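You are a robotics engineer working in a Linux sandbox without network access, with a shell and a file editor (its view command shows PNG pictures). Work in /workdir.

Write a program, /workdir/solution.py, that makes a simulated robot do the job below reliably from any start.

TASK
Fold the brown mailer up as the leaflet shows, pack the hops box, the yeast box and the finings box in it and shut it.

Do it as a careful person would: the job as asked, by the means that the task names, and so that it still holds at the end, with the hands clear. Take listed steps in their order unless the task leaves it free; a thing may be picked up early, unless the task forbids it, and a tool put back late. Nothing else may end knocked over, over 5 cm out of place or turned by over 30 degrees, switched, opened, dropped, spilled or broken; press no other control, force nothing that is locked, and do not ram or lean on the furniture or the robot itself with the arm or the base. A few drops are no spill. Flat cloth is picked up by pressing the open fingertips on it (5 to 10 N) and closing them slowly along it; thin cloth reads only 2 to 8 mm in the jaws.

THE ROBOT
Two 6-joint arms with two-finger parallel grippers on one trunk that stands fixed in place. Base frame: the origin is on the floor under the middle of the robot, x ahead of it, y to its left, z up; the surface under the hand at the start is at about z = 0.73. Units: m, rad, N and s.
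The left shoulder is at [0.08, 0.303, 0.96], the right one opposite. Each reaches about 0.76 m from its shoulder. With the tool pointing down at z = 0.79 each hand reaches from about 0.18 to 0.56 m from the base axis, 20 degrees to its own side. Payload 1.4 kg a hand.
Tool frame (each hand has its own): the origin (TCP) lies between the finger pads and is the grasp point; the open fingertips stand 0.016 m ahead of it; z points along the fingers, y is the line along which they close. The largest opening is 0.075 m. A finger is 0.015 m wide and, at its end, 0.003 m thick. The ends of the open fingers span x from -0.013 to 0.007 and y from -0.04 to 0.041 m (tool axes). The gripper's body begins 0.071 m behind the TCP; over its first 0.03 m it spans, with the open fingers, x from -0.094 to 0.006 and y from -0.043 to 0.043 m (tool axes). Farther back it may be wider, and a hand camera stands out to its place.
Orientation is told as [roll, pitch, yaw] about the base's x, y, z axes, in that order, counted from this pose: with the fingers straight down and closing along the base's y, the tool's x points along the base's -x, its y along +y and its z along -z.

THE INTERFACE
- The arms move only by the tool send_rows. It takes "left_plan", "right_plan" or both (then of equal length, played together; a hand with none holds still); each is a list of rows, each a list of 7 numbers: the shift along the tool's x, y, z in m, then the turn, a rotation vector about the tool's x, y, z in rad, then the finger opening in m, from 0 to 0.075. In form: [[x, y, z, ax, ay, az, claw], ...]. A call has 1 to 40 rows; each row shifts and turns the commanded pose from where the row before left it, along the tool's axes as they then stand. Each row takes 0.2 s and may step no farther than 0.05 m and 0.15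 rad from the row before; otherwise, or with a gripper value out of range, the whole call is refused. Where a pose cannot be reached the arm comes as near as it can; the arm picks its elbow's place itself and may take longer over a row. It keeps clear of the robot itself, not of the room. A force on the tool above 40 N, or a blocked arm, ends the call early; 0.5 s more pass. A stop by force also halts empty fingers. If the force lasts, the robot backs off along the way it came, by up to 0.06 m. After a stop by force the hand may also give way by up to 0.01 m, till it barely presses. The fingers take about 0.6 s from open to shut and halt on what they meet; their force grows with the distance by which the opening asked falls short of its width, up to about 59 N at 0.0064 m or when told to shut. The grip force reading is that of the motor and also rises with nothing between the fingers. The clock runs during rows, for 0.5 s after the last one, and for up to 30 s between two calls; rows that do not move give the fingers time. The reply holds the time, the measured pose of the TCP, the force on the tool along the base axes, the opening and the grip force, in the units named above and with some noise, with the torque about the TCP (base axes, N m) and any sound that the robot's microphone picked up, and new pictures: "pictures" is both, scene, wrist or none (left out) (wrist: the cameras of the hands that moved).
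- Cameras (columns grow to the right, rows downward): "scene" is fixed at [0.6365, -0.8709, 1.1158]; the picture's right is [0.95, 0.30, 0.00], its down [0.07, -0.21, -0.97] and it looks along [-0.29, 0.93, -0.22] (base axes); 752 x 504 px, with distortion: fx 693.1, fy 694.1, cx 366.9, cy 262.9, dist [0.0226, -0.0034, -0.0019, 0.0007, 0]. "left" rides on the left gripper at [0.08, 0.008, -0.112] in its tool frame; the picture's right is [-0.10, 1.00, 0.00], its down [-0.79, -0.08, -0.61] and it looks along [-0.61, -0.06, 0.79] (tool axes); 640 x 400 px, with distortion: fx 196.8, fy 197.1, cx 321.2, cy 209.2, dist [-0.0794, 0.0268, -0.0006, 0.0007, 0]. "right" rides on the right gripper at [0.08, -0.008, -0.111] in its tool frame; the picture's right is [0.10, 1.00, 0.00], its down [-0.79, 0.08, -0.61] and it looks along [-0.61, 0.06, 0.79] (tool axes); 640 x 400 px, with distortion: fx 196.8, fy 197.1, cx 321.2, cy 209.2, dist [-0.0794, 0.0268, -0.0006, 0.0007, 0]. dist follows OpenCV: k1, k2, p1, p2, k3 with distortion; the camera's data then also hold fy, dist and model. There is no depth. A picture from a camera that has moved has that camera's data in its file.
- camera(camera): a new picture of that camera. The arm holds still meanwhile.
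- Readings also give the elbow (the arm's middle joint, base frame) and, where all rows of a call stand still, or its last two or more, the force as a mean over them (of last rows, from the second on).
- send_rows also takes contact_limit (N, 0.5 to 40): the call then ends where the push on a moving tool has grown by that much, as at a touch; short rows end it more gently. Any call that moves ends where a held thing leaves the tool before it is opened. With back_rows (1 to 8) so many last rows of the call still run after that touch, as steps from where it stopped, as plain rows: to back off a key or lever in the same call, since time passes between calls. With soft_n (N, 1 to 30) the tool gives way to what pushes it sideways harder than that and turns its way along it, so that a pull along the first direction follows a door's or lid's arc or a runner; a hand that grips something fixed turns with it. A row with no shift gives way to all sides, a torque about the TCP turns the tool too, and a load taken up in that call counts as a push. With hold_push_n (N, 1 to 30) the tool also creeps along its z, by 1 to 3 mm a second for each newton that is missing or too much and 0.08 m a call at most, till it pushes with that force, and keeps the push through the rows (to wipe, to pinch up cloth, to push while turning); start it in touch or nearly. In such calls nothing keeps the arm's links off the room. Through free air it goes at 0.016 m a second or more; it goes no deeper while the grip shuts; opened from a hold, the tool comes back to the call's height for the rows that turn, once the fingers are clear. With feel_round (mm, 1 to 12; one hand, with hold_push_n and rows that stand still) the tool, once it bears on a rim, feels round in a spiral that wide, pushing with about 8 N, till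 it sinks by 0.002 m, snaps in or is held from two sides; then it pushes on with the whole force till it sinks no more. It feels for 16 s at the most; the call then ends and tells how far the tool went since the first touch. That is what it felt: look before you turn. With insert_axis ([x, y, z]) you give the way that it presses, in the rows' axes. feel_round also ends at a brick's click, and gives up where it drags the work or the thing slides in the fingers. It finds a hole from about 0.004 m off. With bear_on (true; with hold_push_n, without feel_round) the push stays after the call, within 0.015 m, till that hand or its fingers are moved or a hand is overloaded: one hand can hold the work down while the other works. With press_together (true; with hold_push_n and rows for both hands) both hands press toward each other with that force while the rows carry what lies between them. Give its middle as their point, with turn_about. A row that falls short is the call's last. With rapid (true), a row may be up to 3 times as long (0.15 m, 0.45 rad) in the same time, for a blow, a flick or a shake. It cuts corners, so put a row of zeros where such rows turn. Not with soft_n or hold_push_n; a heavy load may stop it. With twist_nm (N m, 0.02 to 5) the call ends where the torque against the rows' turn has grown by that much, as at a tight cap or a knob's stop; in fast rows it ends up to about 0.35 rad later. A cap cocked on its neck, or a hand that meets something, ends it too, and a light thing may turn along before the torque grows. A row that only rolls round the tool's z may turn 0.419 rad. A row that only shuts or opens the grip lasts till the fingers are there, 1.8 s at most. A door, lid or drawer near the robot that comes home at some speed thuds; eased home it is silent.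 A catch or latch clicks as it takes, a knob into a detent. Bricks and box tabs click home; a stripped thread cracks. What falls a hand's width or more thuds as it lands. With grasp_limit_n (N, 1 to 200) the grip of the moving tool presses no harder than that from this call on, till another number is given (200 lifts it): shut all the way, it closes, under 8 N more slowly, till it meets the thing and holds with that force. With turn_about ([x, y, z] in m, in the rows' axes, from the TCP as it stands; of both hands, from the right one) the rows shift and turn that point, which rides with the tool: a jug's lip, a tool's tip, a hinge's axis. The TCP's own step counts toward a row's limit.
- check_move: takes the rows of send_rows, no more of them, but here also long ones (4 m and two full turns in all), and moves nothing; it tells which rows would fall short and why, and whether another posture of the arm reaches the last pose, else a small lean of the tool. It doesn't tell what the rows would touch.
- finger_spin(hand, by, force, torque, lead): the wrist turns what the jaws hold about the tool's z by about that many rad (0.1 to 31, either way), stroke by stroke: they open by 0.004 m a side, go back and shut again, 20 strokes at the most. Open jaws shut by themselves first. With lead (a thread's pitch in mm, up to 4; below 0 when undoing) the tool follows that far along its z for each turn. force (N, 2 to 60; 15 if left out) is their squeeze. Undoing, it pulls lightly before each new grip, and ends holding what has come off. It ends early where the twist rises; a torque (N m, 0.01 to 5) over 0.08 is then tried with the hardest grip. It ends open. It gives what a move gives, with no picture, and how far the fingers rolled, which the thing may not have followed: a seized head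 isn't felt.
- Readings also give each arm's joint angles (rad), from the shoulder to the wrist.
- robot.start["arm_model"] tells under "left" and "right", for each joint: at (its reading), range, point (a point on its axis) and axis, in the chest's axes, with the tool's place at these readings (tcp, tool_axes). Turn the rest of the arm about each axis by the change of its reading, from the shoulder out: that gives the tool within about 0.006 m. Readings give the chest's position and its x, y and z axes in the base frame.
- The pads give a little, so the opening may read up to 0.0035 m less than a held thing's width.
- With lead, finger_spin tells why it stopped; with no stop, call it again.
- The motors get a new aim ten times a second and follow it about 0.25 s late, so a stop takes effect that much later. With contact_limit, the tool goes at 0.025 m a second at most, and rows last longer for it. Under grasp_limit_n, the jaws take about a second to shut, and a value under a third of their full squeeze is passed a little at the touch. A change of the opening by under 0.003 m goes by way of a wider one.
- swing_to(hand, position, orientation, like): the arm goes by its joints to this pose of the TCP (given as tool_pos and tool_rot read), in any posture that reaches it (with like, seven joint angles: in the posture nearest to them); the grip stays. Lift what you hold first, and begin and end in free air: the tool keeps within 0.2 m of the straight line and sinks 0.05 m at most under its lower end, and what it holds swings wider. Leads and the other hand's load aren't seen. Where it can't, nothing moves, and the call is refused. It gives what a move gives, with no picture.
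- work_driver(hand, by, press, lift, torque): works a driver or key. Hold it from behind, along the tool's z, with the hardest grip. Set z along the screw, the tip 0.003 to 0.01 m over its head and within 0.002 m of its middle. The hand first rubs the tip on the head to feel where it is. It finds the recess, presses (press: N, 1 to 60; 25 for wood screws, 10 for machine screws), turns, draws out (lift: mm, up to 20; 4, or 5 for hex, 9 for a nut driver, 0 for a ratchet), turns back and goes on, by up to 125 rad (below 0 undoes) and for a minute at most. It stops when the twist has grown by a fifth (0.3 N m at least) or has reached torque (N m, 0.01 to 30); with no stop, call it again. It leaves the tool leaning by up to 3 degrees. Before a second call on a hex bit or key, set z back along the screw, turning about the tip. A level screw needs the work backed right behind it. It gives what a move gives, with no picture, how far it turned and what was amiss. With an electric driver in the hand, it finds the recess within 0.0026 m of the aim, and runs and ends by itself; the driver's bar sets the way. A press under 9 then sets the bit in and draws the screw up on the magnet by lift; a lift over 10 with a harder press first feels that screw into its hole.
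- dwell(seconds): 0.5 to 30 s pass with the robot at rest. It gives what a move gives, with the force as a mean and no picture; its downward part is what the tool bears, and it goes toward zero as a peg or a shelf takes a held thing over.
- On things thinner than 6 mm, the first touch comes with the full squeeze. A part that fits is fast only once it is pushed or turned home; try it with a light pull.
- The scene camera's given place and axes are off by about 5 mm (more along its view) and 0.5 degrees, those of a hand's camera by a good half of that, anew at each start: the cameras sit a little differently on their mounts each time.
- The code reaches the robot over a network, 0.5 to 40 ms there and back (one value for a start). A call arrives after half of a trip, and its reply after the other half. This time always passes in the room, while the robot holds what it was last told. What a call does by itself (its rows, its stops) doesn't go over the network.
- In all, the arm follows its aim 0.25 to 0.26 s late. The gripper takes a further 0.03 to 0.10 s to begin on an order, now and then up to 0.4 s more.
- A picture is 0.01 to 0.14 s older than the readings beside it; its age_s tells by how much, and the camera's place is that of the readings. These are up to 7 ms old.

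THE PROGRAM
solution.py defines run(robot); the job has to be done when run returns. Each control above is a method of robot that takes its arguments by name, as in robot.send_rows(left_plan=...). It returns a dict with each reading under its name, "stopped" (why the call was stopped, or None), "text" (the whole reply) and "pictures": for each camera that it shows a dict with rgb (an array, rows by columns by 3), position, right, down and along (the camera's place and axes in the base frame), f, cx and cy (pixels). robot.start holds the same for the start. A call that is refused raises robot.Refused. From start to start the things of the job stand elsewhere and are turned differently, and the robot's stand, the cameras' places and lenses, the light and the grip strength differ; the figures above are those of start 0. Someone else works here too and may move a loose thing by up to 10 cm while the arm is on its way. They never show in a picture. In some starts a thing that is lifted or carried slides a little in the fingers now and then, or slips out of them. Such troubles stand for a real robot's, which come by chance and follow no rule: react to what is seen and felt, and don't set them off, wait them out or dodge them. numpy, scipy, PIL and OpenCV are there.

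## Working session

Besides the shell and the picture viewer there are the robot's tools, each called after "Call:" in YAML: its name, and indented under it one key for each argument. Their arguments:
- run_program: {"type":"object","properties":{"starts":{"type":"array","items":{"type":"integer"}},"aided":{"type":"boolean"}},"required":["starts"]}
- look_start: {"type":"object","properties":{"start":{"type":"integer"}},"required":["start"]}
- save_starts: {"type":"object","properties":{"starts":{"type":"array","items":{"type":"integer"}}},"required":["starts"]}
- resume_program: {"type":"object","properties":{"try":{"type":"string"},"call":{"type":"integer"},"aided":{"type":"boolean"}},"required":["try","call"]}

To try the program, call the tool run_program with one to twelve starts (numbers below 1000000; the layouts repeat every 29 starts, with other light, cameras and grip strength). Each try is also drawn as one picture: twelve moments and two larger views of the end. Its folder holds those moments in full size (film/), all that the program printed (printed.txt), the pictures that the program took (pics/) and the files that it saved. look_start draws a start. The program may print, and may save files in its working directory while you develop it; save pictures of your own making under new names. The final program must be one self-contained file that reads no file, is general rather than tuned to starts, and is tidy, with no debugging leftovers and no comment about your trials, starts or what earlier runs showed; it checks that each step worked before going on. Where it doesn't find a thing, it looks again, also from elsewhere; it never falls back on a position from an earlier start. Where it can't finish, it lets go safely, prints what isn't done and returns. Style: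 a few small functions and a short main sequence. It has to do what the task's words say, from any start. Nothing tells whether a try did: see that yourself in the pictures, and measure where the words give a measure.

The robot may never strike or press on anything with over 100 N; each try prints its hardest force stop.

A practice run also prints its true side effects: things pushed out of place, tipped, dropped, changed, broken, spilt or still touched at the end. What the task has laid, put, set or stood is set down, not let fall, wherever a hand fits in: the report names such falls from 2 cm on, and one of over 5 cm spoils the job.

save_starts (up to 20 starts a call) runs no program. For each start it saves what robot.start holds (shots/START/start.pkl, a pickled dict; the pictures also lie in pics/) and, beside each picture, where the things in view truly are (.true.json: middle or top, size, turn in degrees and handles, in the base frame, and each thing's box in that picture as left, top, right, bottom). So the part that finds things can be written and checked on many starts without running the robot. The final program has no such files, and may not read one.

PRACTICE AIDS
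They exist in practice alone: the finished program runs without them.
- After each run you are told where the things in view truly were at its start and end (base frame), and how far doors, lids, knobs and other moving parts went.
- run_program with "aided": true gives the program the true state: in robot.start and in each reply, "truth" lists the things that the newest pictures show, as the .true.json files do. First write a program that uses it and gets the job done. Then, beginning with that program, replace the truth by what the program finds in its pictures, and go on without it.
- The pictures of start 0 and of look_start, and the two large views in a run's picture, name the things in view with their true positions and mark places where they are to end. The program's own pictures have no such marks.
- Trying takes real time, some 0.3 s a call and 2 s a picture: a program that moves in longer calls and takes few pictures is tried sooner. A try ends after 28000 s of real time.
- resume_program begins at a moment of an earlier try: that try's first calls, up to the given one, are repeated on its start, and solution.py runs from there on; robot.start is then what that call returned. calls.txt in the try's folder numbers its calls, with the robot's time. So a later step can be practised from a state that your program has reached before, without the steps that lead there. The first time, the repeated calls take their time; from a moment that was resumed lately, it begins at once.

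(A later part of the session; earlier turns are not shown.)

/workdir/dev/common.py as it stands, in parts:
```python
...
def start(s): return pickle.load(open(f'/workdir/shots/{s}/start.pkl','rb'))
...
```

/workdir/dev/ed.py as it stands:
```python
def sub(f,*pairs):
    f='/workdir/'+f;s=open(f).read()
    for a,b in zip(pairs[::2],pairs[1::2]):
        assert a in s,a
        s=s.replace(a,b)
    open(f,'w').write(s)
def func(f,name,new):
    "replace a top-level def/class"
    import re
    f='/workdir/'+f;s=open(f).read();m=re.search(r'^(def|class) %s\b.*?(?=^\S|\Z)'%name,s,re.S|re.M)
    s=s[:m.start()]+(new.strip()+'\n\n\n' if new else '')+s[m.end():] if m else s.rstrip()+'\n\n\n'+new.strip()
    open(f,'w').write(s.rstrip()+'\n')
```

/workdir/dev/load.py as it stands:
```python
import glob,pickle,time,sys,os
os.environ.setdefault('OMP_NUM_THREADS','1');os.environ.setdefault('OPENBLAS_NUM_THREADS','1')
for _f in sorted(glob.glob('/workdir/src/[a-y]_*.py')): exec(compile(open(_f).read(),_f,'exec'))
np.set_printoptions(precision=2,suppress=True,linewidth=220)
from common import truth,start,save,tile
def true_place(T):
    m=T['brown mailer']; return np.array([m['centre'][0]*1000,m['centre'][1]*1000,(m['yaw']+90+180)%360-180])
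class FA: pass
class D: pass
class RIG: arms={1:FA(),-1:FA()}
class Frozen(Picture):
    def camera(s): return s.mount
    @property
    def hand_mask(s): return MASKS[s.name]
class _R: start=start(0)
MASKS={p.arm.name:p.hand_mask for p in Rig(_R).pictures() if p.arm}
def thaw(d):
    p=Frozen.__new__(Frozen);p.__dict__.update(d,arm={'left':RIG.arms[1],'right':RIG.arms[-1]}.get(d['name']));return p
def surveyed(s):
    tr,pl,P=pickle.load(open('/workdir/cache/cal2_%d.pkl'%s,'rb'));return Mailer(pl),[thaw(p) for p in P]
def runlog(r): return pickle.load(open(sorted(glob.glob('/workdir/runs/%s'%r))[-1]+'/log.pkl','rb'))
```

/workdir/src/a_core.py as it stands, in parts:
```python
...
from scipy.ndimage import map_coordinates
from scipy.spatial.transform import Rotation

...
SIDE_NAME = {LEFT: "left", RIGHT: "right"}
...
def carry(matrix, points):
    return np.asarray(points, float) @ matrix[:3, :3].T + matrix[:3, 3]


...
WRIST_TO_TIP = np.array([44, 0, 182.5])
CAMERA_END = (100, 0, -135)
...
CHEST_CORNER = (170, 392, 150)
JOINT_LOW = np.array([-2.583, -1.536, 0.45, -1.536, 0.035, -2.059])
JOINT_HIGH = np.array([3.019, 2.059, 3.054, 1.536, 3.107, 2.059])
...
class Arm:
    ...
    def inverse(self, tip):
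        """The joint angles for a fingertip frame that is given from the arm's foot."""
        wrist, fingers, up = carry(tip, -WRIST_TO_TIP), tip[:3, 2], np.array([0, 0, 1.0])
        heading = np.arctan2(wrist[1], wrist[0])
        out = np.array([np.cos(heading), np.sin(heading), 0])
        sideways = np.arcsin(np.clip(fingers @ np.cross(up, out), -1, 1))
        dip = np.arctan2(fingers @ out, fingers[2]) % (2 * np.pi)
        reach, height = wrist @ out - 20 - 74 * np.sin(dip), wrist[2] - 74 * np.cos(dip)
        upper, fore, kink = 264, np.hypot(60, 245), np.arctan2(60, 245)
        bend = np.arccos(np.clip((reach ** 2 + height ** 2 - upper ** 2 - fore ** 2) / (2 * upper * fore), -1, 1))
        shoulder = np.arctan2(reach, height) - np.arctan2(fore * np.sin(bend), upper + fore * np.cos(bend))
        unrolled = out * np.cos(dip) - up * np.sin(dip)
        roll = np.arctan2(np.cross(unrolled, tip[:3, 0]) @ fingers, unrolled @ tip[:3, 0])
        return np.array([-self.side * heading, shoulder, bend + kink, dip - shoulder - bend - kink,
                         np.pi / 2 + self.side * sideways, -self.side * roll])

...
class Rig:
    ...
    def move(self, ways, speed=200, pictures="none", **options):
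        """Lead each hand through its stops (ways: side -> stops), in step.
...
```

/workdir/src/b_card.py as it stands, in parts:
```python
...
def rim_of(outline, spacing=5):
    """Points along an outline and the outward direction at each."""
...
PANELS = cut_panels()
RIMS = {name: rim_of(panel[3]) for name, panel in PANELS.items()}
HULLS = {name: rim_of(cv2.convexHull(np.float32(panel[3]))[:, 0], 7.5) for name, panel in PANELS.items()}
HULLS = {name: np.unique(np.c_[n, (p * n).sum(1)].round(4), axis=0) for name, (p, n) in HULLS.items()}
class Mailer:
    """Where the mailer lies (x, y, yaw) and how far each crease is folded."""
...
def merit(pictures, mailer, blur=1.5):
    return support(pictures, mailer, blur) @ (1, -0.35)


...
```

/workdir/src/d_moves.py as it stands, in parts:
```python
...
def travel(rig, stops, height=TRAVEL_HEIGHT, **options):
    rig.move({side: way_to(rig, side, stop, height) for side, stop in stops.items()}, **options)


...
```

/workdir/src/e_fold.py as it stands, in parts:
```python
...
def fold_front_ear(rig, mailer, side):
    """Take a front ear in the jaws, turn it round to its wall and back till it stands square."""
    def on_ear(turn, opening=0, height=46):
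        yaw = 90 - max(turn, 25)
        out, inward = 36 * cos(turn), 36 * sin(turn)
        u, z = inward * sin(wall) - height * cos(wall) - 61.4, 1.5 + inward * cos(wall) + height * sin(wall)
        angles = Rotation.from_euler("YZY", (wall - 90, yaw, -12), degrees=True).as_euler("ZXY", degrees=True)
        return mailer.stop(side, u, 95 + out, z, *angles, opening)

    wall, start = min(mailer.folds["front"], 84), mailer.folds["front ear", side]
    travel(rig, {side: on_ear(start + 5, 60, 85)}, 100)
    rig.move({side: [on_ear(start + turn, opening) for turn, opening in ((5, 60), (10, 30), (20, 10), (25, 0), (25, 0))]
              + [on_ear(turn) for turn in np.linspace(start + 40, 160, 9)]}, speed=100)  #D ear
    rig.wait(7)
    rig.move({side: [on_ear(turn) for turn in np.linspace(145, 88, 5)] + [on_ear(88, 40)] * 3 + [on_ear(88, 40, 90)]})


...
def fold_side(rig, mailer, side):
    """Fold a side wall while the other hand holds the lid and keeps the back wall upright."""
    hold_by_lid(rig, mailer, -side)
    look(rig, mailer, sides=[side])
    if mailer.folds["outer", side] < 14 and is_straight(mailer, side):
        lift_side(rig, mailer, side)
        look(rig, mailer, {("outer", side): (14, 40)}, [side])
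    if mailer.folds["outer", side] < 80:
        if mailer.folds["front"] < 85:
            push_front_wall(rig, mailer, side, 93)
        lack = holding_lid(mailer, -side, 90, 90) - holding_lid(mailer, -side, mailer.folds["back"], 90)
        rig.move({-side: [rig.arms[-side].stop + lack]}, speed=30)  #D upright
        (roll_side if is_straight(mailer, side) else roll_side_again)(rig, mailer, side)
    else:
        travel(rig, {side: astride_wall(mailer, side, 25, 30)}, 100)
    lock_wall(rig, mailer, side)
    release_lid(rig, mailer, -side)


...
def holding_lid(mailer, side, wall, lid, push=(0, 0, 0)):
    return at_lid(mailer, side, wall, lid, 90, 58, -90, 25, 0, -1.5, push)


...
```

```bash
cd /workdir; W=150 ./nt 072_start1 | sed -n '/^54 over/,/^10[5-9]/p;/^19[5-9]/,/^23[5-9]/p'; echo; W=150 ./nt 072_start4 | sed -n '/^48 over/,/^86/p;/^16[0-6]/,/^19[0-2]/p'; echo;  W=150 ./nt 072_start7 | sed -n '/^70 over/,/^9[3-4]/p'
```

```text
54 over r e[-3 0 -1] w66 F14 g0 m [-1 4 1] LI=-29 lw=-16
58 look t180 0.74 [331 -5 0] err [-1 -2 0] BA 75 LI -5
61 lid held m [-8 0 0] tilt 1 BA=86 LI=-3
63 look t196 0.76 [397 -1 0] err [-1 -1 0] BA 75 LI -4
65 tipped l e[-2 -1 1] w0 F8 g45 m [4 1 0] tilt 17 BA=64 LI=-7
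66 # stopped in row 10 (right hand): the held thing left the tool
67 pinched r e[7 3 8] w3 F4 g27 m [ 2 1 -2] tilt 10 FR=37 BA=58 LI=-8
69 bent r e[7 5 0] w3 F7 g26 m [17 8 0] tilt 10 FR=95 BA=59
74 look t227 0.67 [348 -1 0] BA 62 LI -7 FR 103
77 lid held m [-3 -5 0] BA=86 LI=-4
79 look t243 0.58 [402 -6 0] err [ 1 -1 0] BA 76 LI -6 FR 93
81 tipped l e[-2 0 0] w0 F8 g45 m [0 1 0] tilt 10 FR=52 BA=56 LI=-8
82 pinched m [-7 2 -2] tilt 5 FR=46 BA=50 LI=-8
84 bent m [14 8 0] tilt 9 FR=96 BA=55
87 look t273 0.66 [348 2 0] err [ 0 -1 0] BA 61 LI -8 FR 98
90 lid held m [-1 -8 0] BA=85 LI=-4
92 look t289 0.71 [404 -9 0] err [ 2 -2 0] BA 78 LI -7 FR 70
94 tipped l e[0 0 0] w0 F2 g41 m [0 2 0] tilt 9 FR=53 BA=54 LI=-8
95 pinched m [-6 2 -1] tilt 5 FR=47 BA=48 LI=-9
97 bent m [12 7 0] tilt 8 FR=97 BA=56
100 look t319 0.77 [348 1 0] err [-1 -1 0] BA 60 LI -6 FR 58
103 lid held m [-4 -7 0] BA=86 LI=-4
104 look t330 0.74 [362 -7 1] err [1 0 0] BA 87 LI -4 FR 69
107 bear r e[ 0 0 -1] w0 F4 g46 m [ 1 -1 1] FR=133 BA=86 LI=-4
195 hops [452 350 5] err [ 0 1 -2] [454 355 5 8 0 -25 72]
200 set l e[-2 1 1] w47 F6 g22 m [0 3 0] FR=86 BA=88 LI=-8 li=99 rt=79
203 look t655 0.76 [357 1 0] err [-1 -2 0] BA 86 LI -4 FR 87
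204 hops [351 52 1] err [-1 0 0] [357 1 0]
206 finings [ 591 -216 7] err [-1 -2 0] [ 590 -215 5 9 0 -25 62]
209 # stopped in row 5 (right hand): the held thing left the tool
211 finings [ 540 -218 10] err [-1 -1 0] [ 591 -216 5 7 0 -25 62]
213 finings [ 539 -218 10] err [-2 -2 0] [ 540 -218 5 10 0 -25 62]
218 set r e[-1 0 4] w37 F13 g21 m [1 2 0] FR=86 BA=88 LI=-8 li=99 rt=79 ri=100
223 look t710 0.80 [357 1 0] BA 86 LI -4 FR 88
224 finings [350 -53 1] err [1 0 0] [357 1 0]
226 yeast [ 473 -307 0] err [-1 -3 0] [ 475 -305 5 -1 0 -25 68]
231 set r e[0 0 1] w43 F6 g24 m [1 2 0] FR=86 BA=88 lt=80 li=99 rt=79 ri=100
234 look t740 0.76 [356 3 0] err [-1 -1 0] BA 86 LI -4 FR 87
235 yeast [351 -1 0] err [0 0 0] [356 3 0]

48 over r e[-5 -1 -1] w66 F27 g0 m [-5 2 2] LI=-25 lw=-16
52 look t174 0.72 [319 7 -1] err [0 1 0] BA 73 LI 2
55 lid held m [-14 0 0] BA=82 LI=7
57 look t191 0.77 [391 -1 0] err [ 0 0 -1] BA 72 LI 4
59 tipped l e[ 1 -1 2] w0 F8 g35 m [2 0 1] tilt 14 BA=62
60 # stopped in row 10 (right hand): the held thing left the tool
61 pinched r e[7 4 8] w3 F3 g14 m [ 7 -2 -3] tilt 10 FR=37 BA=61
63 bent r e[ 7 4 -2] w3 F5 g14 m [18 1 -1] tilt 7 FR=97 BA=61
68 look t222 0.76 [347 -1 0] BA 64 LI -0 FR 54
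71 lid held m [-28 -3 0] BA=76 LI=10
72 look t232 0.73 [336 -4 0] err [ 0 -1 0] BA 78 LI 5(-5) FR 55
73 # right hand out of reach, row 10 (row 10: the arm would meet the robot's body; short by 0.005 m and 0.017 rad)
75 bear r e[ 0 0 -2] w0 F4 g39 m [2 0 1] FR=135 BA=76 LI=10
76 bear r e[ 2 -1 -2] w0 F10 g39 m [2 0 1] FR=138 BA=76 LI=10 lfe=-3 rfe=-3
77 bear r e[ 1 0 -2] w0 F12 g39 m [2 0 1] FR=140 BA=76 LI=10 lfe=-7 rfe=-7
78 bear r e[ 1 0 -2] w0 F15 g39 m [2 0 1] FR=142 BA=76 LI=10 lfe=-11 rfe=-11
79 bear r e[ 1 0 -2] w0 F17 g39 m [2 0 1] FR=145 BA=76 LI=10 lfe=-17 rfe=-17
80 bear r e[ 1 -1 -2] w0 F21 g39 m [2 0 1] FR=147 BA=76 LI=10 lfe=-22 rfe=-22
81 bear r e[ 1 0 -1] w0 F20 g39 m [2 0 1] FR=149 BA=76 LI=10 lfe=-28 rfe=-28
82 bear r e[ 1 0 -1] w0 F24 g40 m [2 0 1] FR=150 BA=76 LI=10 lfe=-33 rfe=-33
84 stood r e[3 4 1] w0 F4 g39 m [1 0 0] FR=93 BA=76 LI=10 lfe=-29 rfe=-29
87 look t270 0.72 [336 -1 0] BA 72 LI 4 FR 93 lfe -29 rfe -26
92 ear l e[-3 2 -1] w65 F19 g0 r e[1 1 2] w0 F5 g37 m [ 0 -3 0] FR=93 BA=65 lfe=-29 rbe=157
96 ear l e[-3 2 -1] w65 F19 g0 r e[ 3 -1 1] w3 F5 g6 m [ 0 -3 0] FR=85 BA=65 lfe=-29 rfe=159
99 look t324 0.76 [335 -2 0] err [-2 1 0] BA 67 LI 1 FR 82 rbe 90 rfe 91
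104 ear l e[ 1 -2 1] w0 F4 g39 r e[-5 -4 -1] w66 F17 g0 m [ 2 -1 0] FR=84 BA=66 lbe=152
108 ear l e[ 6 -10 2] w3 F7 g12 r e[-5 -4 -1] w66 F17 g0 m [ 1 -1 1] FR=85 BA=66 lfe=159
111 look t378 0.80 [333 -4 1] err [-2 -1 0] BA 67 LI 1 FR 83 lbe 89 lfe 95
114 lid held m [-19 0 0] FR=84 BA=78 LI=9
115 look t391 0.75 [348 -1 -1] err [ 2 -1 -1] BA 77 LI 8 FR 83
121 look t408 0.77 [353 1 0] err [ 3 -2 0] BA 81 LI 6 FR 84 lo 29
124 stood l e[ 2 -3 0] w0 F3 g40 m [-3 2 0] FR=92 BA=82 LI=5 lo=28
125 upright m [-3 2 0] tilt 1 FR=92 BA=85 LI=5 lo=28
127 raised l e[-4 2 -1] w62 F5 g0 m [-3 1 0] FR=92 BA=85 LI=4 lt=67 li=21
128 rolled l e[1 2 0] w34 F5 g0 m [-2 1 0] FR=91 BA=85 LI=4 li=62
129 squeezed l e[-4 1 -3] w8 F9 g38 m [-9 1 0] tilt 3 FR=91 BA=87 LI=4 lt=68 li=112
131 # heard: click, click
131 stroked l e[-1 3 4] w9 F26 g22 m [-9 1 0] FR=91 BA=84 LI=4 lt=80 li=100
132 released l e[ 4 -4 2] w30 F3 g0 m [-9 1 0] FR=91 BA=84 LI=4 lt=79 li=100
134 look t445 0.80 [347 -6 1] err [-1 -2 0] BA 82 LI 1 FR 91 lo 97(+7) lt 114(+35) li 66(-34)
137 lid held m [-24 0 0] tilt 4 FR=91 BA=84 LI=7 lt=79 li=100
138 look t459 0.59 [355 4 -6] err [15 4 -6] BA 85 LI -0(-7) FR 90
144 look t476 0.77 [355 1 0] err [-3 0 0] BA 84 LI 5 FR 91 ro 30
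145 upright m [3 0 0] FR=91 BA=85 LI=5 lt=79 li=100
147 raised r e[-2 0 -1] w62 F4 g0 m [3 0 0] FR=91 LI=5 lt=79 rt=72 ri=12
148 rolled r e[ 1 -1 1] w29 F6 g1 m [3 0 0] FR=91 BA=86 LI=4 lt=79 rt=98 ri=60
149 squeezed r e[-4 -2 -3] w8 F8 g38 m [-5 0 0] tilt 2 FR=91 LI=5 lt=79 rt=69 ri=111
151 # heard: click, click
151 stroked r e[-2 -4 3] w9 F23 g18 m [-4 0 1] FR=91 BA=86 LI=3 lt=79 rt=80 ri=100
152 released r e[5 2 0] w30 F2 g0 m [-4 0 1] FR=91 LI=3 lt=79 rt=80 ri=100
154 look t506 0.73 [357 9 -1] err [2 2 0] BA 86 LI 1 FR 89 ro 93(+4) rt 117(+37) ri 67(-33)
155 hops [650 261 -8] err [ 1 2 -1] [655 260 5 -4 0 -30 72]
160 set l e[-1 1 0] w47 F2 g24 m [-2 -2 0] FR=91 BA=86 lt=79 li=100 rt=80 ri=100
160 set l e[-1 1 0] w47 F2 g24 m [-2 -2 0] FR=91 BA=86 lt=79 li=100 rt=80 ri=100
163 look t536 0.69 [353 10 -2] err [ 1 -1 0] BA 87 LI -1 FR 88
163 look t536 0.69 [353 10 -2] err [ 1 -1 0] BA 87 LI -1 FR 88
164 hops [355 60 -2] err [ 2 -2 0] [353 10 -2]
164 hops [355 60 -2] err [ 2 -2 0] [353 10 -2]
166 finings [ 665 -339 70] err [16 2 0] [ 648 -344 5 53 0 -35 75]
166 finings [ 665 -339 70] err [16 2 0] [ 648 -344 5 53 0 -35 75]
167 # stopped in row 3 (right hand): the force on the tool passed its limit at 41 N 
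167 # stopped in row 3 (right hand): the force on the tool passed its limit at 41 N 
169 finings [ 656 -343 71] err [ 6 -2 0] [ 665 -339 5 54 0 -45 75]
169 finings [ 656 -343 71] err [ 6 -2 0] [ 665 -339 5 54 0 -45 75]
174 set r e[-1 0 1] w38 F2 g23 m [-1 1 0] FR=91 BA=86 lt=79 li=100 rt=80 ri=100
174 set r e[-1 0 1] w38 F2 g23 m [-1 1 0] FR=91 BA=86 lt=79 li=100 rt=80 ri=100
179 look t586 0.77 [351 10 -2] BA 84 LI 2 FR 90
179 look t586 0.77 [351 10 -2] BA 84 LI 2 FR 90
180 finings [347 -41 -1] err [1 2 0] [351 10 -2]
180 finings [347 -41 -1] err [1 2 0] [351 10 -2]
182 yeast [ 539 -347 31] err [-1 -2 1] [ 539 -347 5 30 0 -25 68]
182 yeast [ 539 -347 31] err [-1 -2 1] [ 539 -347 5 30 0 -25 68]
187 set r e[ 0 -1 2] w43 F4 g23 m [1 1 0] FR=91 BA=86 lt=79 li=100 rt=80 ri=100
187 set r e[ 0 -1 2] w43 F4 g23 m [1 1 0] FR=91 BA=86 lt=79 li=100 rt=80 ri=100
190 look t618 0.75 [352 11 -2] err [-1 0 0] BA 84 LI 2(+3) FR 90
190 look t618 0.75 [352 11 -2] err [-1 0 0] BA 84 LI 2(+3) FR 90
191 yeast [347 7 -2] err [3 0 0] [352 11 -2]
194 wings pinched r e[1 1 1] w2 F6 g51 m [-6 -1 0] lt=79 li=100 lw=10 rt=80 ri=100 rw=10
195 lowered r e[ 1 -2 0] w2 F8 g51 m [-3 2 0] LI=46 lt=79 li=100 lw=94 rt=80 ri=100 rw=95
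197 eased r e[ 1 -1 0] w2 F3 g51 m [-3 2 0] FR=91 LI=37 lt=79 li=100 lw=90 rt=80 ri=100 rw=91
198 left wing r e[3 0 2] w20 F5 g0 m [-3 2 0] FR=91 LI=36 lt=79 li=100 lw=90 rt=80 ri=100 rw=87
200 wing held r e[-2 0 -3] w60 F4 g18 m [-2 1 1] FR=91 LI=36 lt=79 li=100 lw=89 rt=80 ri=100 rw=87
201 left wing l e[2 0 3] w20 F5 g0 r e[-2 -1 -4] w60 F3 g18 m [-2 1 1] FR=91 BA=88 LI=36 lt=79 lw=87 rt=80 ri=100 rw=87
203 tuck l e[2 0 2] w35 F10 g2 r e[-1 -1 -4] w60 F2 g19 m [-1 1 1] FR=91 LI=37 TU=136 lt=79 li=100 lw=87 rt=80 ri=100 rw=87
206 alone l e[ 3 -3 2] w38 F3 g2 r e[ 2 1 -1] w75 F4 g0 m [ 3 -1 4] FR=91 BA=88 LI=35 TU=131 lt=79 li=100 lw=87 rt=80 ri=100 rw=87
207 lid l e[ 4 -4 2] w45 F5 g2 m [3 1 5] FR=91 BA=91 LI=68 TU=117 lt=79 li=100 lw=89 rt=80 ri=100 rw=89
209 pressed l e[10 -2 2] w70 F5 g1 m [1 1 5] FR=89 BA=91 LI=90 TU=89 lt=79 li=100 lw=89 rt=80 ri=100 rw=89
211 free l e[ 2 -1 0] w70 F4 g0 m [1 2 5] FR=89 BA=91 LI=91 TU=89 lt=79 li=100 lw=89 rt=80 ri=100 rw=89
212 look t706 0.79 [400 0 5] BA 89 LI 117(+26) FR 89 TU 69 lw 87 rw 97

70 over r e[-3 -2 -1] w66 F28 g0 m [-2 2 1] LI=-27 lw=-16
74 look t223 0.60 [279 -3 -1] err [-2 -1 -1] BA 75 LI 0
77 lid held m [-9 0 0] BA=87
79 look t240 0.79 [396 -1 0] err [-1 -1 0] BA 74 LI 1
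81 tipped l e[ 0 1 -1] w0 F8 g38 m [4 1 0] tilt 15 BA=63
82 pinched r e[6 2 5] w6 F3 g6 m [ 7 1 -2] tilt 9 FR=33 BA=59 LI=-3
84 bent m [18 8 1] tilt 9 FR=96 BA=59
87 look t274 0.76 [350 -1 0] err [ 0 -1 0] BA 62 LI 0 FR 54
90 lid held m [-24 -2 0] BA=80 LI=7
91 look t285 0.73 [339 -3 1] err [-2 -1 1] BA 81 LI 5 FR 55
92 # right hand out of reach, row 11 (row 11: the arm would meet the robot's body; short by 0.017 m and 0.0 rad)
94 bear r e[ 2 0 -1] w0 F2 g43 m [3 1 0] FR=134 BA=79 LI=8
```

```bash
cd /workdir/dev; cat lg.py ov.py; python lg.py 072_start4 165 172 -1; sed -n 110,262p ../src/b_card.py
```

```text
"""python lg.py RUN a b side : tips and stops in the mailer's axes"""
from load import *
L=runlog(sys.argv[1]);a,b,s=map(int,sys.argv[2:5]);np.set_printoptions(precision=0)
for e in L:
    if a<=e['n']<=b:
        M=np.linalg.inv(on_table(*e['place']));T=M@e['tips'][s]
        print(e['n'],'t%.1f'%e['t'],'tip',T[:3,3],Rotation.from_matrix(T[:3,:3]@FINGERS_DOWN).as_euler('ZXY',degrees=True),'w%.0f'%e['opening'][s],'stop',carry(M,e['stops'][s][:3]),e['stops'][s][3:],'F',np.array(e['force'][s]))
"""python ov.py RUN "[calls]" cols [scale]: wrist pictures with the tracked model"""
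exec(open('load.py').read())
L=runlog(sys.argv[1]);ims=[];sc=float(sys.argv[4]) if len(sys.argv)>4 else 1
for i,e in enumerate(L):
    if e['n'] not in eval(sys.argv[2]): continue
    m=Mailer(*[x['m'] for x in L[i:] if 'm' in x][0])
    for p in map(thaw,e['pictures']):
        if not p.arm: continue
        im=p.rgb.copy();o=Outline(p,p.camera(),m)
        for q,g in zip(p.project(p.camera(),o.ends[0]),o.gaps): cv2.circle(im,tuple(int(round(c)) for c in q),1,(0,255,0) if g<2 else (0,0,255),-1)
        ims.append(cv2.resize(im,None,fx=sc,fy=sc,interpolation=cv2.INTER_AREA))
save('a.png',tile(ims,int(sys.argv[3])))
165 t543.1 tip [ -13. -305.  170.] [ 37.   0. -10.] w75 stop [ -12. -301.  170.] [ 35.   0. -10.  75.   0.   0.   0.] F [-3.  1. -1.]
166 t549.0 tip [ 305. -345.   48.] [ 55.   0. -35.] w75 stop [ 307. -344.   50.] [ 53.   0. -35.  75.   0.   0.   0.] F [-12.   2.   0.]
167 t551.7 tip [ 307. -341.   28.] [ 58.   2. -37.] w75 stop [ 325. -339.   45.] [ 54.   0. -35.  75.   0.   0.   0.] F [ 9. -2. -2.]
168 t557.4 tip [ -10. -300.  172.] [ 37.  -0. -11.] w75 stop [ -12. -301.  170.] [ 35.   0. -10.  75.   0.   0.   0.] F [ 4. -0.  1.]
169 t563.9 tip [ 324. -339.   50.] [ 56.  -0. -45.] w75 stop [ 325. -339.   50.] [ 54.   0. -45.  75.   0.   0.   0.] F [-11.   3.   0.]
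170 t564.8 tip [ 313. -342.   42.] [ 57.   1. -44.] w75 stop [ 316. -343.   45.] [ 55.   0. -45.  75.   0.   0.   0.] F [11. -3. -2.]
171 t569.5 tip [ 318. -343.    6.] [ 57.  -1. -45.] w38 stop [ 316. -343.    5.] [ 55.   0. -45.   0.   0.   0.   0.] F [11. -2.  3.]
172 t572.8 tip [ 197. -341.   48.] [  3.   0. -44.] w38 stop [ 200. -343.   50.] [  0.   0. -45.   0.   0.   0.   0.] F [ 5. -0. -3.]
        shade = picture.logs[..., 1:].mean(2)
        slope = np.stack([cv2.Sobel(shade, -1, 1, 0), cv2.Sobel(shade, -1, 0, 1)]) / 8
        size = np.hypot(*slope)
        least = 1000 * max(0.016, 2.2 * np.percentile(size, 35))
        y, x = np.nonzero(cv2.Canny(*np.int16(slope * 1000), least, 1.8 * least, L2gradient=True))
        pixels, facing = np.c_[x, y], (slope[:, y, x] / size[y, x]).T
        before, after = sample(size, pixels - facing), sample(size, pixels + facing)
        spots = pixels + facing * np.clip((after - before) / (4 * size[y, x] - 2 * (before + after) + 1e-9), -0.7, 0.7)[:, None]
        dark, light = (sample(picture.logs, spots + step * facing) @ [[1, 1], [0, -1], [-1, 0]] for step in (-2.5, 2.5))
        warm = dark[:, 0] > 0.22
        likely = np.r_[warm, warm & (light[:, 0] > 0.22) & (np.abs(dark[:, 1] - light[:, 1] - 0.08) > 0.045)]
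        pixels, self.spots, facing = np.r_[pixels, pixels][likely], np.r_[spots, spots][likely], np.r_[facing, -facing][likely]
        self.nearest = np.zeros((16, *size.shape), np.min_scalar_type(len(pixels)))
        for k, nearest in enumerate(self.nearest):
            members = np.flatnonzero(facing @ (cos(22.5 * k), sin(22.5 * k)) > cos(24))
            index = np.full(size.shape, -1)
            index[0, 0], index[pixels[members, 1], pixels[members, 0]] = 0, members
            labels = cv2.distanceTransformWithLabels(np.uint8(index < 0), cv2.DIST_L2, 5, labelType=cv2.DIST_LABEL_PIXEL)[1]
            nearest[:] = index[index >= 0][labels - 1]

    def near(self, pixels, facing):
        """For each pixel, the nearest edge that faces the same way."""
        way = np.round(np.arctan2(facing[..., 1], facing[..., 0]) * 8 / np.pi).astype(int)
        x, y = np.moveaxis(np.clip(pixels + 0.5, 0, np.array(self.nearest.shape[:0:-1]) - 1).astype(int), -1, 0)
        return self.spots[self.nearest[way, y, x]]


class Outline:
    """The rims of the card that should show in a picture, each paired with the nearest edge in it."""

    def __init__(self, picture, camera, mailer):
        points, outward, faces = mailer.rims()
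        eye = camera[:3, 3]
        along = np.cross(outward, faces)
        beyond = np.cross(along, points - eye)
        beyond *= (np.sign((beyond * outward).sum(1)) / np.linalg.norm(beyond, axis=1))[:, None]
        along *= np.sign((np.cross(beyond, along) * (points - eye)).sum(1))[:, None]
        offsets = faces * 1.5 * np.sign((faces * beyond).sum(1))[:, None]
        points = points + offsets
        pixels = picture.project(camera, points)
        index = np.flatnonzero(picture.shows(pixels) > sample(picture.hand_mask, pixels))
        for margin in (1.5, 5):
            index = index[mailer.hit(eye, (points + beyond * margin)[index]) > 12]
        self.picture, self.index, self.offsets = picture, index, offsets[index]
        self.ends = np.array([points[index], (points + along)[index]])
        self.facing, self.found, self.gaps = self.pair(camera, self.ends)
        rays = points[index] - eye
        face_on = np.abs((faces[index] * rays).sum(1)) / np.linalg.norm(rays, axis=1)
        length = np.linalg.norm(np.subtract(*picture.project(camera, self.ends)), axis=1)
        self.weights = np.minimum(2 * length, 1) * np.minimum(5 * face_on, 1)

    def pair(self, camera, ends):
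        """For short pieces of rim: the way they face in the picture, the nearest edges and how far off those are."""
        pixels, onward = self.picture.project(camera, ends)
        facing = (onward - pixels)[..., ::-1] * (1, -1)
        facing /= np.linalg.norm(facing, axis=-1, keepdims=True) + 1e-9
        found = self.picture.edges.near(pixels, facing)
        return facing, found, np.linalg.norm(found - pixels, axis=-1)

    def misses(self, camera, points, within):
        """How far (pixels) the rim points are from their edges, leaving out those that found none near by."""
        pixels = self.picture.project(camera, points[self.index] + self.offsets)
        return ((pixels - self.found) * self.facing).sum(1)[self.gaps < within]


def robust_fit(misses, values, usual, spread, noise, outlier=1, rounds=4):
    """Values that make the misses small, heeding outliers little, and their covariance."""
    for _ in range(rounds):
        now = misses(values)
        slopes = np.array([(misses(values + step) - now) / step.sum() for step in np.diag(spread * 1e-3)]).T
        weights = 1 / (noise ** 2 + (now / outlier) ** 2)
        covariance = np.linalg.inv(slopes.T @ (slopes * weights[:, None]) + np.diag(spread ** -2.0))
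        values = values - covariance @ (slopes.T @ (weights * now) + (values - usual) / spread ** 2)
    return values, covariance


def search(pictures, mailer, reach, swing, step=10):
    """Move the mailer to the place, within so many mm and degrees, where its outline best fits the pictures."""
    outlines = [Outline(picture, picture.camera(), mailer) for picture in pictures]
    steps = np.arange(-reach, reach + 1, step)
    shifts = np.stack(np.meshgrid(steps, steps, 0), -1).reshape(-1, 3)
    places, scores = [], []
    for turn in np.arange(-swing, swing + 0.1, step * 0.4):
        motion = on_table(*(mailer.place + (0, 0, turn))) @ np.linalg.inv(on_table(*mailer.place))
        gaps = [outline.pair(outline.picture.camera(), carry(motion, outline.ends[:, None, ::2]) + shifts[:, None])[2]
                for outline in outlines]
        places.extend(mailer.place + shifts + (0, 0, turn))
        scores.extend((1 / (1 + (np.hstack(gaps) / (0.45 * step)) ** 2)).sum(1))
    mailer.place = places[np.argmax(scores)]


def support(pictures, mailer, blur=1.5):
    """How much of the outline finds an edge in the pictures, and how much of it should show."""
    outlines = [Outline(picture, picture.camera(), mailer) for picture in pictures]
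    return np.sum([(outline.weights @ np.exp(-(outline.gaps / blur) ** 2 / 2), outline.weights.sum()) for outline in outlines], 0)


def merit(pictures, mailer, blur=1.5):
    return support(pictures, mailer, blur) @ (1, -0.35)


def refine(pictures, mailer, names):
    """Adjust the mailer's place and these folds till its outline lies on the edges near by."""
    def posed(values):
        return Mailer(values[:3], mailer.folds | dict(zip(names, values[3:])))

    def misses(values):
        points = posed(values).rims()[0]
        return np.concatenate([outline.misses(camera, points, within) for outline, camera in zip(outlines, cameras)])

    values = usual = np.r_[mailer.place, [mailer.folds[name] for name in names]]
    cameras = [picture.camera() for picture in pictures]
    for within in (6, 4, 2.5):
        outlines = [Outline(picture, camera, posed(values)) for picture, camera in zip(pictures, cameras)]
        values, _ = robust_fit(misses, values, usual, np.full(len(values), 5.0), within / 3, rounds=2)
    return posed(values)


def track(pictures, mailer, ranges, reach=40):
    """The mailer as the pictures show it, within reach of where it was and with folds within these ranges."""
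    mailer = Mailer(mailer.place, mailer.folds)
    search(pictures, mailer, reach, 0.4 * min(reach, 100), 8)
    for blur in (2.5, 1.5):
        mailer = refine(pictures, mailer, ranges)
        for name, (low, high) in ranges.items():
            options = [Mailer(mailer.place, mailer.folds | {name: angle}) for angle in np.arange(low, high, 4)]
            mailer = max(options + [mailer], key=lambda option: merit(pictures, option, blur))
    return refine(pictures, mailer, ranges)


def place_camera(picture, mailer):
    """Where the camera truly is, going by the flat blank: its frame, the covariance, the edges that agree."""
    camera, points, error = picture.camera(), mailer.rims()[0], np.zeros(6)
    for within in (24, 20, 16, 12, 8, 5, 3, 2):
        outline = Outline(picture, camera @ nudge(error), mailer)
        spread = np.r_[[12] * 3, [0.05] * 3] * (0.45 if within > 6 else 1)
        error, covariance = robust_fit(lambda x: outline.misses(camera @ nudge(x), points, within), error, 0, spread,
                                       max(0.5, within / 6))
    return camera @ nudge(error), covariance, int((outline.gaps < 1.2).sum())


def finger_marks(picture):
    """Points on the fingertips, in the hand's frame, with the pixels at which they show."""
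    for finger in (1, -1):
        mark = np.array([7.2, finger * (picture.opening / 2 + 1.1), -3])
        x, y = np.round(picture.project(picture.mount, mark)).astype(int) - 14
        crop = cv2.resize(picture.rgb[y:y + 28, x:x + 28].max(2).astype(np.float32), None, fx=5, fy=5,
                          interpolation=cv2.INTER_CUBIC)
        dark, light = np.percentile(crop[-20:], 8), np.median(crop[:50])
        mask = crop < (dark + light) / 2
        top = np.argmax(mask.sum(1) >= 6)
        if light > 2 * dark and 5 < top < 120 and 6 <= mask[top + 6].sum() < 40:
            yield mark, np.array([x, y]) + (np.array([np.flatnonzero(mask[top + 6]).mean(), top]) - 2) / 5
```

```bash
cd /workdir/dev; python ov.py 072_start1 "[74,87]" 2; python - <<'E'
from load import *
print([ (np.round(j['range'],2)) for j in start(0)['arm_model']['left']['joints']] if 'joints' in start(0)['arm_model']['left'] else start(0)['arm_model']['left'])
L=runlog('072_start1')
for n in (74,79,87,92,100,104):
    e=L[n-1];m=Mailer(*e['m']);P=[thaw(p) for x in L[n-3:n] for p in x['pictures'] if p['name']!='scene']
    print(n,len(P),[ (a,int(merit(P,Mailer(m.place,m.folds|{'front':a})))) for a in range(46,108,4)])
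E
```

```text
{'at': [-0.15184, 0.05585, 0.0, 1.73102, 1.34862, 1.56765, -0.16284], 'range': [[-2.58309, 3.01942], [-1.53589, 2.05949], [0.0, 0.0], [0.03491, 3.05433], [-1.53589, 1.53589], [0.03491, 3.10669], [-2.05949, 2.05949]], 'point': [[0.06, 0.3, -0.0409], [0.0798, 0.303, 0.0], [0.0798, 0.303, 0.0], [0.0943, 0.3052, 0.2636], [0.3436, 0.3434, 0.2697], [0.3831, 0.3494, 0.1959], [0.3443, 0.3434, 0.1604]], 'axis': [[0.0, 0.0, -1.0], [-0.1513, 0.9885, 0.0], [0.0, 0.0, 0.0], [-0.1513, 0.9885, 0.0], [-0.1513, 0.9885, 0.0], [0.9885, 0.1513, 0.0062], [-0.0066, 0.0022, 1.0]], 'slides': [False, False, False, False, False, False, False], 'tcp': [0.3011, 0.3436, 0.0291], 'tool_axes': [[-0.9999, 0.0111, -0.0066], [0.0111, 0.9999, -0.0021], [0.0066, -0.0022, -1.0]]}
74 2 [(46, 134), (50, 163), (54, 182), (58, 124), (62, 112), (66, 120), (70, 134), (74, 186), (78, 185), (82, 184), (86, 179), (90, 180), (94, 186), (98, 186), (102, 190), (106, 188)]
79 2 [(46, 113), (50, 143), (54, 160), (58, 108), (62, 105), (66, 113), (70, 155), (74, 152), (78, 150), (82, 144), (86, 142), (90, 149), (94, 148), (98, 151), (102, 150), (106, 144)]
87 2 [(46, 124), (50, 142), (54, 170), (58, 164), (62, 123), (66, 126), (70, 142), (74, 191), (78, 189), (82, 187), (86, 184), (90, 185), (94, 188), (98, 189), (102, 193), (106, 184)]
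92 2 [(46, 105), (50, 127), (54, 155), (58, 123), (62, 102), (66, 107), (70, 155), (74, 153), (78, 152), (82, 146), (86, 147), (90, 149), (94, 148), (98, 152), (102, 149), (106, 143)]
100 2 [(46, 130), (50, 137), (54, 162), (58, 188), (62, 139), (66, 131), (70, 137), (74, 177), (78, 171), (82, 166), (86, 152), (90, 152), (94, 155), (98, 156), (102, 161), (106, 155)]
104 1 [(46, 57), (50, 69), (54, 78), (58, 76), (62, 56), (66, 61), (70, 86), (74, 86), (78, 86), (82, 83), (86, 85), (90, 86), (94, 85), (98, 87), (102, 85), (106, 80)]
```

View /workdir/v/a.png

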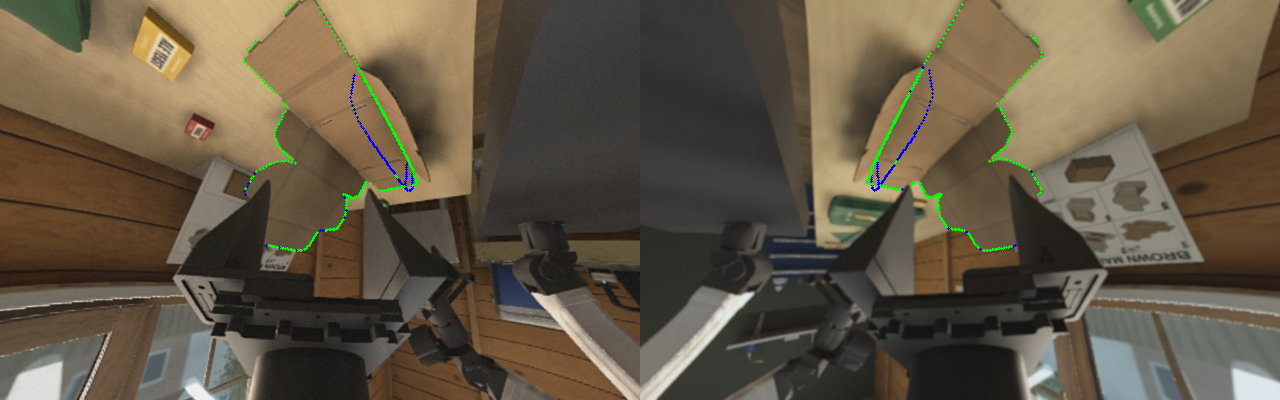

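```bash
cd /workdir/dev; cat > t32.py <<'E'
"""margins of the tracked folds against other angles"""
from load import *
import re
SH={(k[:2].upper() if isinstance(k,str) else SIDE_NAME[k[1]][0]+''.join(w[0] for w in k[0].split())):k for k in PANELS}
res={}
for r in sys.argv[1:]:
    L=runlog(r)
    for line in open('/workdir/runs/%s/notes.txt'%r):
        if ' look ' not in line: continue
        n=int(line.split()[0]);e=L[n-1];m=Mailer(*e['m'])
        if r=='072_start1' and 70<n<105: m.folds['front']=55
        P=[thaw(p) for x in L[n-3:n] for p in x['pictures'] if p['name']!='scene'][-2:]
        if not P or m.folds['lid']>50 or m.folds['outer',-1]>80: continue
        for s in re.findall(r' ([A-Za-z]{2,3}) -?\d',line):
            if s not in SH or s[1:] in('t','i'): continue
            k=SH[s];a=m.folds[k];f=lambda x:merit(P,Mailer(m.place,m.folds|{k:x}))
            good=max(f(a+d) for d in (-2,2));bad=max((f(x),x) for x in np.arange(-20 if s=='LI' else -4,30 if s=='LI' else 112,4) if abs(x-a)>11)
            res.setdefault((s.lstrip('lr'),int(round(a/30))*30,len(P)),[]).append(int(good-bad[0]))
for k in sorted(res): print(k,sorted(res[k])[:5],int(np.median(res[k])))
E
R="072_start1 072_start4 072_start5 072_start7 067_start2"; cp -r ../src /tmp/src_old; (python t32.py $R > /tmp/a.txt &) ; sleep 5; python - <<'E'
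from ed import *
sub('src/b_card.py','''HULLS = {name: rim_of(''','''# Along a crease or a slit the rims of two panels lie together; each then counts by half.
RIM_SHARES = np.concatenate([
    np.where(cdist(points, np.vstack([RIMS[other][0] for other in RIMS if other != name])).min(1) < 4, 0.5, 1)
    for name, (points, _) in RIMS.items()])
HULLS = {name: rim_of(''','self.weights = np.minimum(2 * length, 1)','self.weights = RIM_SHARES[index] * np.minimum(2 * length, 1)')
sub('src/a_core.py','from scipy.spatial.transform','from scipy.spatial.distance import cdist\nfrom scipy.spatial.transform')
E
python t32.py $R > /tmp/b.txt; sleep 2; paste /tmp/a.txt /tmp/b.txt | column -t -s$'\t'
```

```text
bash: column: command not found
```

```bash
paste /tmp/a.txt /tmp/b.txt | expand -t 56
```

```text
('BA', 0, 2) [84] 84                                    ('BA', 0, 2) [84] 84
('BA', 60, 1) [44] 44                                   ('BA', 60, 1) [33] 33
('BA', 60, 2) [16, 68, 68, 69, 72] 96                   ('BA', 60, 2) [13, 66, 66, 68, 72] 86
('BA', 90, 1) [13, 26, 32, 33, 33] 38                   ('BA', 90, 1) [13, 19, 25, 27, 28] 32
('BA', 90, 2) [56, 67, 68, 69, 70] 73                   ('BA', 90, 2) [53, 53, 59, 60, 63] 67
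('FR', 60, 1) [-3, 12, 15, 16, 22] 15                   ('FR', 60, 1) [10, 15, 16, 20, 26] 16
('FR', 60, 2) [-14, -13, -7, 4, 9] 9                    ('FR', 60, 2) [14, 18, 19, 21, 27] 27
('FR', 90, 1) [11, 12, 16, 20, 20] 24                   ('FR', 90, 1) [8, 10, 12, 16, 17] 20
('FR', 90, 2) [30, 34, 35, 39, 40] 52                   ('FR', 90, 2) [28, 29, 32, 34, 37] 44
('LI', 0, 1) [9, 13, 13, 14, 14] 19                     ('LI', 0, 1) [10, 13, 13, 14, 14] 19
('LI', 0, 2) [3, 35, 37, 38, 39] 49                     ('LI', 0, 2) [3, 33, 35, 38, 38] 48
('be', 90, 2) [12, 15, 15, 15, 16] 16                   ('be', 90, 2) [9, 14, 14, 14, 15] 15
('fe', -30, 2) [8, 14, 14, 14, 15] 14                   ('fe', -30, 2) [9, 12, 13, 13, 14] 13
('fe', 0, 2) [10] 10                                    ('fe', 0, 2) [10] 10
('fe', 90, 2) [6, 8, 10, 10, 11] 12                     ('fe', 90, 2) [6, 8, 10, 10, 11] 11
('fe', 120, 2) [0] 0                                    ('fe', 120, 2) [0] 0
('o', 30, 1) [0, 3, 3, 6, 7] 7                          ('o', 30, 1) [2, 3, 4, 5, 5] 5
('o', 60, 2) [19] 19                                    ('o', 60, 2) [18] 18
('o', 90, 2) [42, 42, 45, 45, 52] 45                    ('o', 90, 2) [21, 23, 23, 25, 26] 23
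('w', 0, 2) [10, 14, 16] 14                             ('w', 0, 2) [13, 16, 16] 16
('w', 30, 2) [9, 11, 13] 11                             ('w', 30, 2) [10, 13, 13] 13
```

```bash
cd /workdir/dev; grep -h " look .*fe 1[0-9][0-9]" ../runs/072_start*/notes.txt ../runs/067_start2/notes.txt | cut -c1-150; W=150 ../nt 072_start7 | sed -n '/^104/,/^13[6-9]/p'; python - <<'E'
from ed import *
sub('src/a_core.py','-1.536, 0.45, -1.536','-1.536, 0.78, -1.536','/ (2 * upper * fore), -1, 1))','/ (2 * upper * fore), -1, 0.95))')
sub('src/e_fold.py','''        lack = holding_lid(mailer, -side, 90, 90) - holding_lid(mailer, -side, mailer.folds["back"], 90)
''','''        back = mailer.folds["back"]
        lack = holding_lid(mailer, -side, np.clip(160 - 0.8 * back, 90, 96), 90) - holding_lid(mailer, -side, back, 90)
''')
E
sed -n 1,40p t22.py; python t22.py | tail -30
```

```text
106 look t331 0.67 [365 -40   0] BA 70 LI -13 FR 78 rbe 91 rfe 113
104 look t320 0.78 [342 -3 0] BA 75 LI 3 FR 89 lfe -19 rfe -20
109 ear l e[-4 2 -1] w66 F20 g0 r e[-1 2 1] w0 F5 g41 m [1 1 0] FR=90 BA=68 lfe=-19 rbe=153
113 # stopped in row 6 (left hand): the force on the tool passed its limit at 40 N 
113 interrupted fold_ears
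118 look t364 0.78 [342 -2 0] BA 67 LI 4 FR 81 rbe 88 rfe 3
123 ear l e[-5 3 -1] w66 F18 g0 m [-1 0 0] FR=82 BA=68 lfe=-19 rfe=160
126 look t401 0.76 [341 -3 -1] err [ 0 0 -1] BA 67 LI 3 FR 81 rbe 88 rfe 94
131 ear l e[ 0 -1 2] w0 F4 g43 r e[-3 -1 -1] w66 F21 g0 m [0 1 1] FR=81 BA=68 lbe=154
135 ear r e[-3 -1 -1] w66 F21 g0 m [1 1 1] FR=81 BA=67 lfe=160
138 look t455 0.79 [341 -3 -1] err [-2 -1 -1] BA 67 LI 3 FR 80 lbe 91 lfe 90
exec(open('load.py').read())
class R: start=start(0)
rig=Rig(R)
for s in range(29):
    T=truth(s)
    for n in BOX_SIZE:
        t=T[n+' box'];pl=np.r_[np.array(t['centre'][:2])*1000,t['yaw']];arm=rig.arms[side_for(rig,pl)];g=grasp_for(arm,n,pl)
        sk=(g[3]-pl[2]+90)%180-90
        if abs(sk)>1 or g[4] or abs(g[5]+25)>15: print(s,n,pl.round(),'rel',round((pl[2]-heading(arm,pl)+90)%180-90),'skew',round(sk),g[3:7].round(),round(min(arm.room(g),arm.room(at_height(g,50))),2))
0 hops [ 127.  484. -101.] rel 9 skew 0 [79.  0. 10. 72.] 0.18
1 finings [588. -86. -41.] rel -63 skew 8 [-33.   0. -40.  70.] 0.18
4 hops [610. 166. -99.] rel -85 skew 24 [-75.   0. -45.  75.] 0.15
4 finings [ 657. -340.   70.] rel 74 skew -24 [ 46.   0. -45.  75.] 0.13
6 finings [ 689. -358.  -34.] rel -29 skew 0 [-34.   0. -45.  62.] 0.19
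12 finings [ 267. -353.  -37.] rel -23 skew -16 [-53.   0. -20.  75.] 0.13
14 finings [ 612. -379.  -79.] rel -71 skew 16 [-63.   0. -35.  75.] 0.19
17 finings [ 686. -301.  -73.] rel -73 skew 24 [-49.   5. -50.  75.] 0.15
20 yeast [ 693. -249.  -30.] rel -35 skew 0 [-30.   0. -50.  68.] 0.23
22 yeast [ 677. -275.   59.] rel 57 skew -16 [ 43.   0. -45.  75.] 0.13
25 finings [ 575. -309.  -86.] rel -85 skew 8 [-78.   0. -30.  70.] 0.14
```

```bash
cd /workdir/dev; python lg.py 072_start7 111 114 -1;python lg.py 072_start7 111 114 1; python - <<'E'
from load import *
np.set_printoptions(precision=0)
L=runlog('072_start7')
for n in (112,113):
    e=L[n-1]
    for s in SIDES: print(n,s,'cam',carry(e['tips'][s],CAMERA_END),'wrist',carry(e['tips'][s],-WRIST_TO_TIP),'body',carry(e['tips'][s],(-94,0,-100)))
E
grep -E "^ *11[2-4]" ../runs/072_start7/calls.txt | cut -c1-250
```

```text
111 t347.8 tip [  -4. -128.   94.] [-16.  43. -18.] w0 stop [  -9. -129.   90.] [-17.  42. -16.   0.   0.   0.   0.] F [ 2. -1. -1.]
112 t351.3 tip [ -81. -133.   85.] [-65.   5. -15.] w60 stop [ -80. -131.   85.] [-65.   5. -15.  60.   0.   0.   0.] F [1. 0. 2.]
113 t352.9 tip [ -52. -131.   50.] [-65.   8. -15.] w2 stop [-51. -63.  49.] [ 70.  -6. -14.   0.   0.   0.   0.] F [ 3. -0.  0.]
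114 t355.2 tip [ -53. -131.   50.] [-65.   8. -15.] w2 stop [ -52. -131.   50.] [-66.   8. -15.   0.   0.   0.   0.] F [2. 1. 1.]
111 t347.8 tip [ -5. 100.   3.] [  0.   1. -17.] w66 stop [-1. 98.  4.] [  0.   1. -18.  66.   0.   0. -11.] F [-1.  3. 20.]
112 t351.3 tip [ -5. 100.   3.] [  0.   1. -17.] w66 stop [-1. 98.  4.] [  0.   1. -18.  66.   0.   0. -11.] F [-1.  3. 19.]
113 t352.9 tip [-4. 99.  5.] [  1.   1. -17.] w66 stop [-1. 98.  4.] [  0.   1. -18.  66.   0.   0. -11.] F [0. 1. 6.]
114 t355.2 tip [-34.  95. 108.] [  1.   1. -17.] w75 stop [-36.  97. 110.] [  0.   1. -17.  75.   0.   0.   0.] F [ 0.  1. -3.]
112 1 cam [202.  95. 103.] wrist [326.  94. 190.] body [398.  96. 126.]
112 -1 cam [197. -21. 191.] wrist [ 245. -140.  272.] body [ 280. -200.  205.]
113 1 cam [203.  95. 104.] wrist [326.  94. 192.] body [398.  96. 128.]
113 -1 cam [219. -17. 153.] wrist [ 259. -137.  236.] body [ 296. -197.  170.]
112 351.3 s send_rows
113 352.9 s send_rows
114 355.2 s send_rows
```

```bash
cd /workdir/dev; python - <<'E'
from ed import *
sub('src/e_fold.py','''    rig.move({side: [on_ear(start + turn, opening) for turn, opening in ((5, 60), (10, 30), (20, 10), (25, 0), (25, 0))]
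              + [on_ear(turn) for turn in np.linspace(start + 40, 160, 9)]}, speed=100)  #D ear
''','''    rig.move({side: [on_ear(start + 5, 60), on_ear(start + 10, 30)]
              + [on_ear(pinch, opening) for opening in (16, 8, 8, 0, 0)]
              + [on_ear(turn) for turn in np.linspace(pinch + 15, 160, 9)]}, speed=100)  #D ear
''','''    travel(rig, {side: on_ear(start + 5, 60, 85)}, 100)
''','''    pinch = max(start + 25, 28)
    travel(rig, {side: on_ear(start + 5, 60, 85)}, 100)
''')
E
cd .. && ./mk x21
```

```text
(no output)
```

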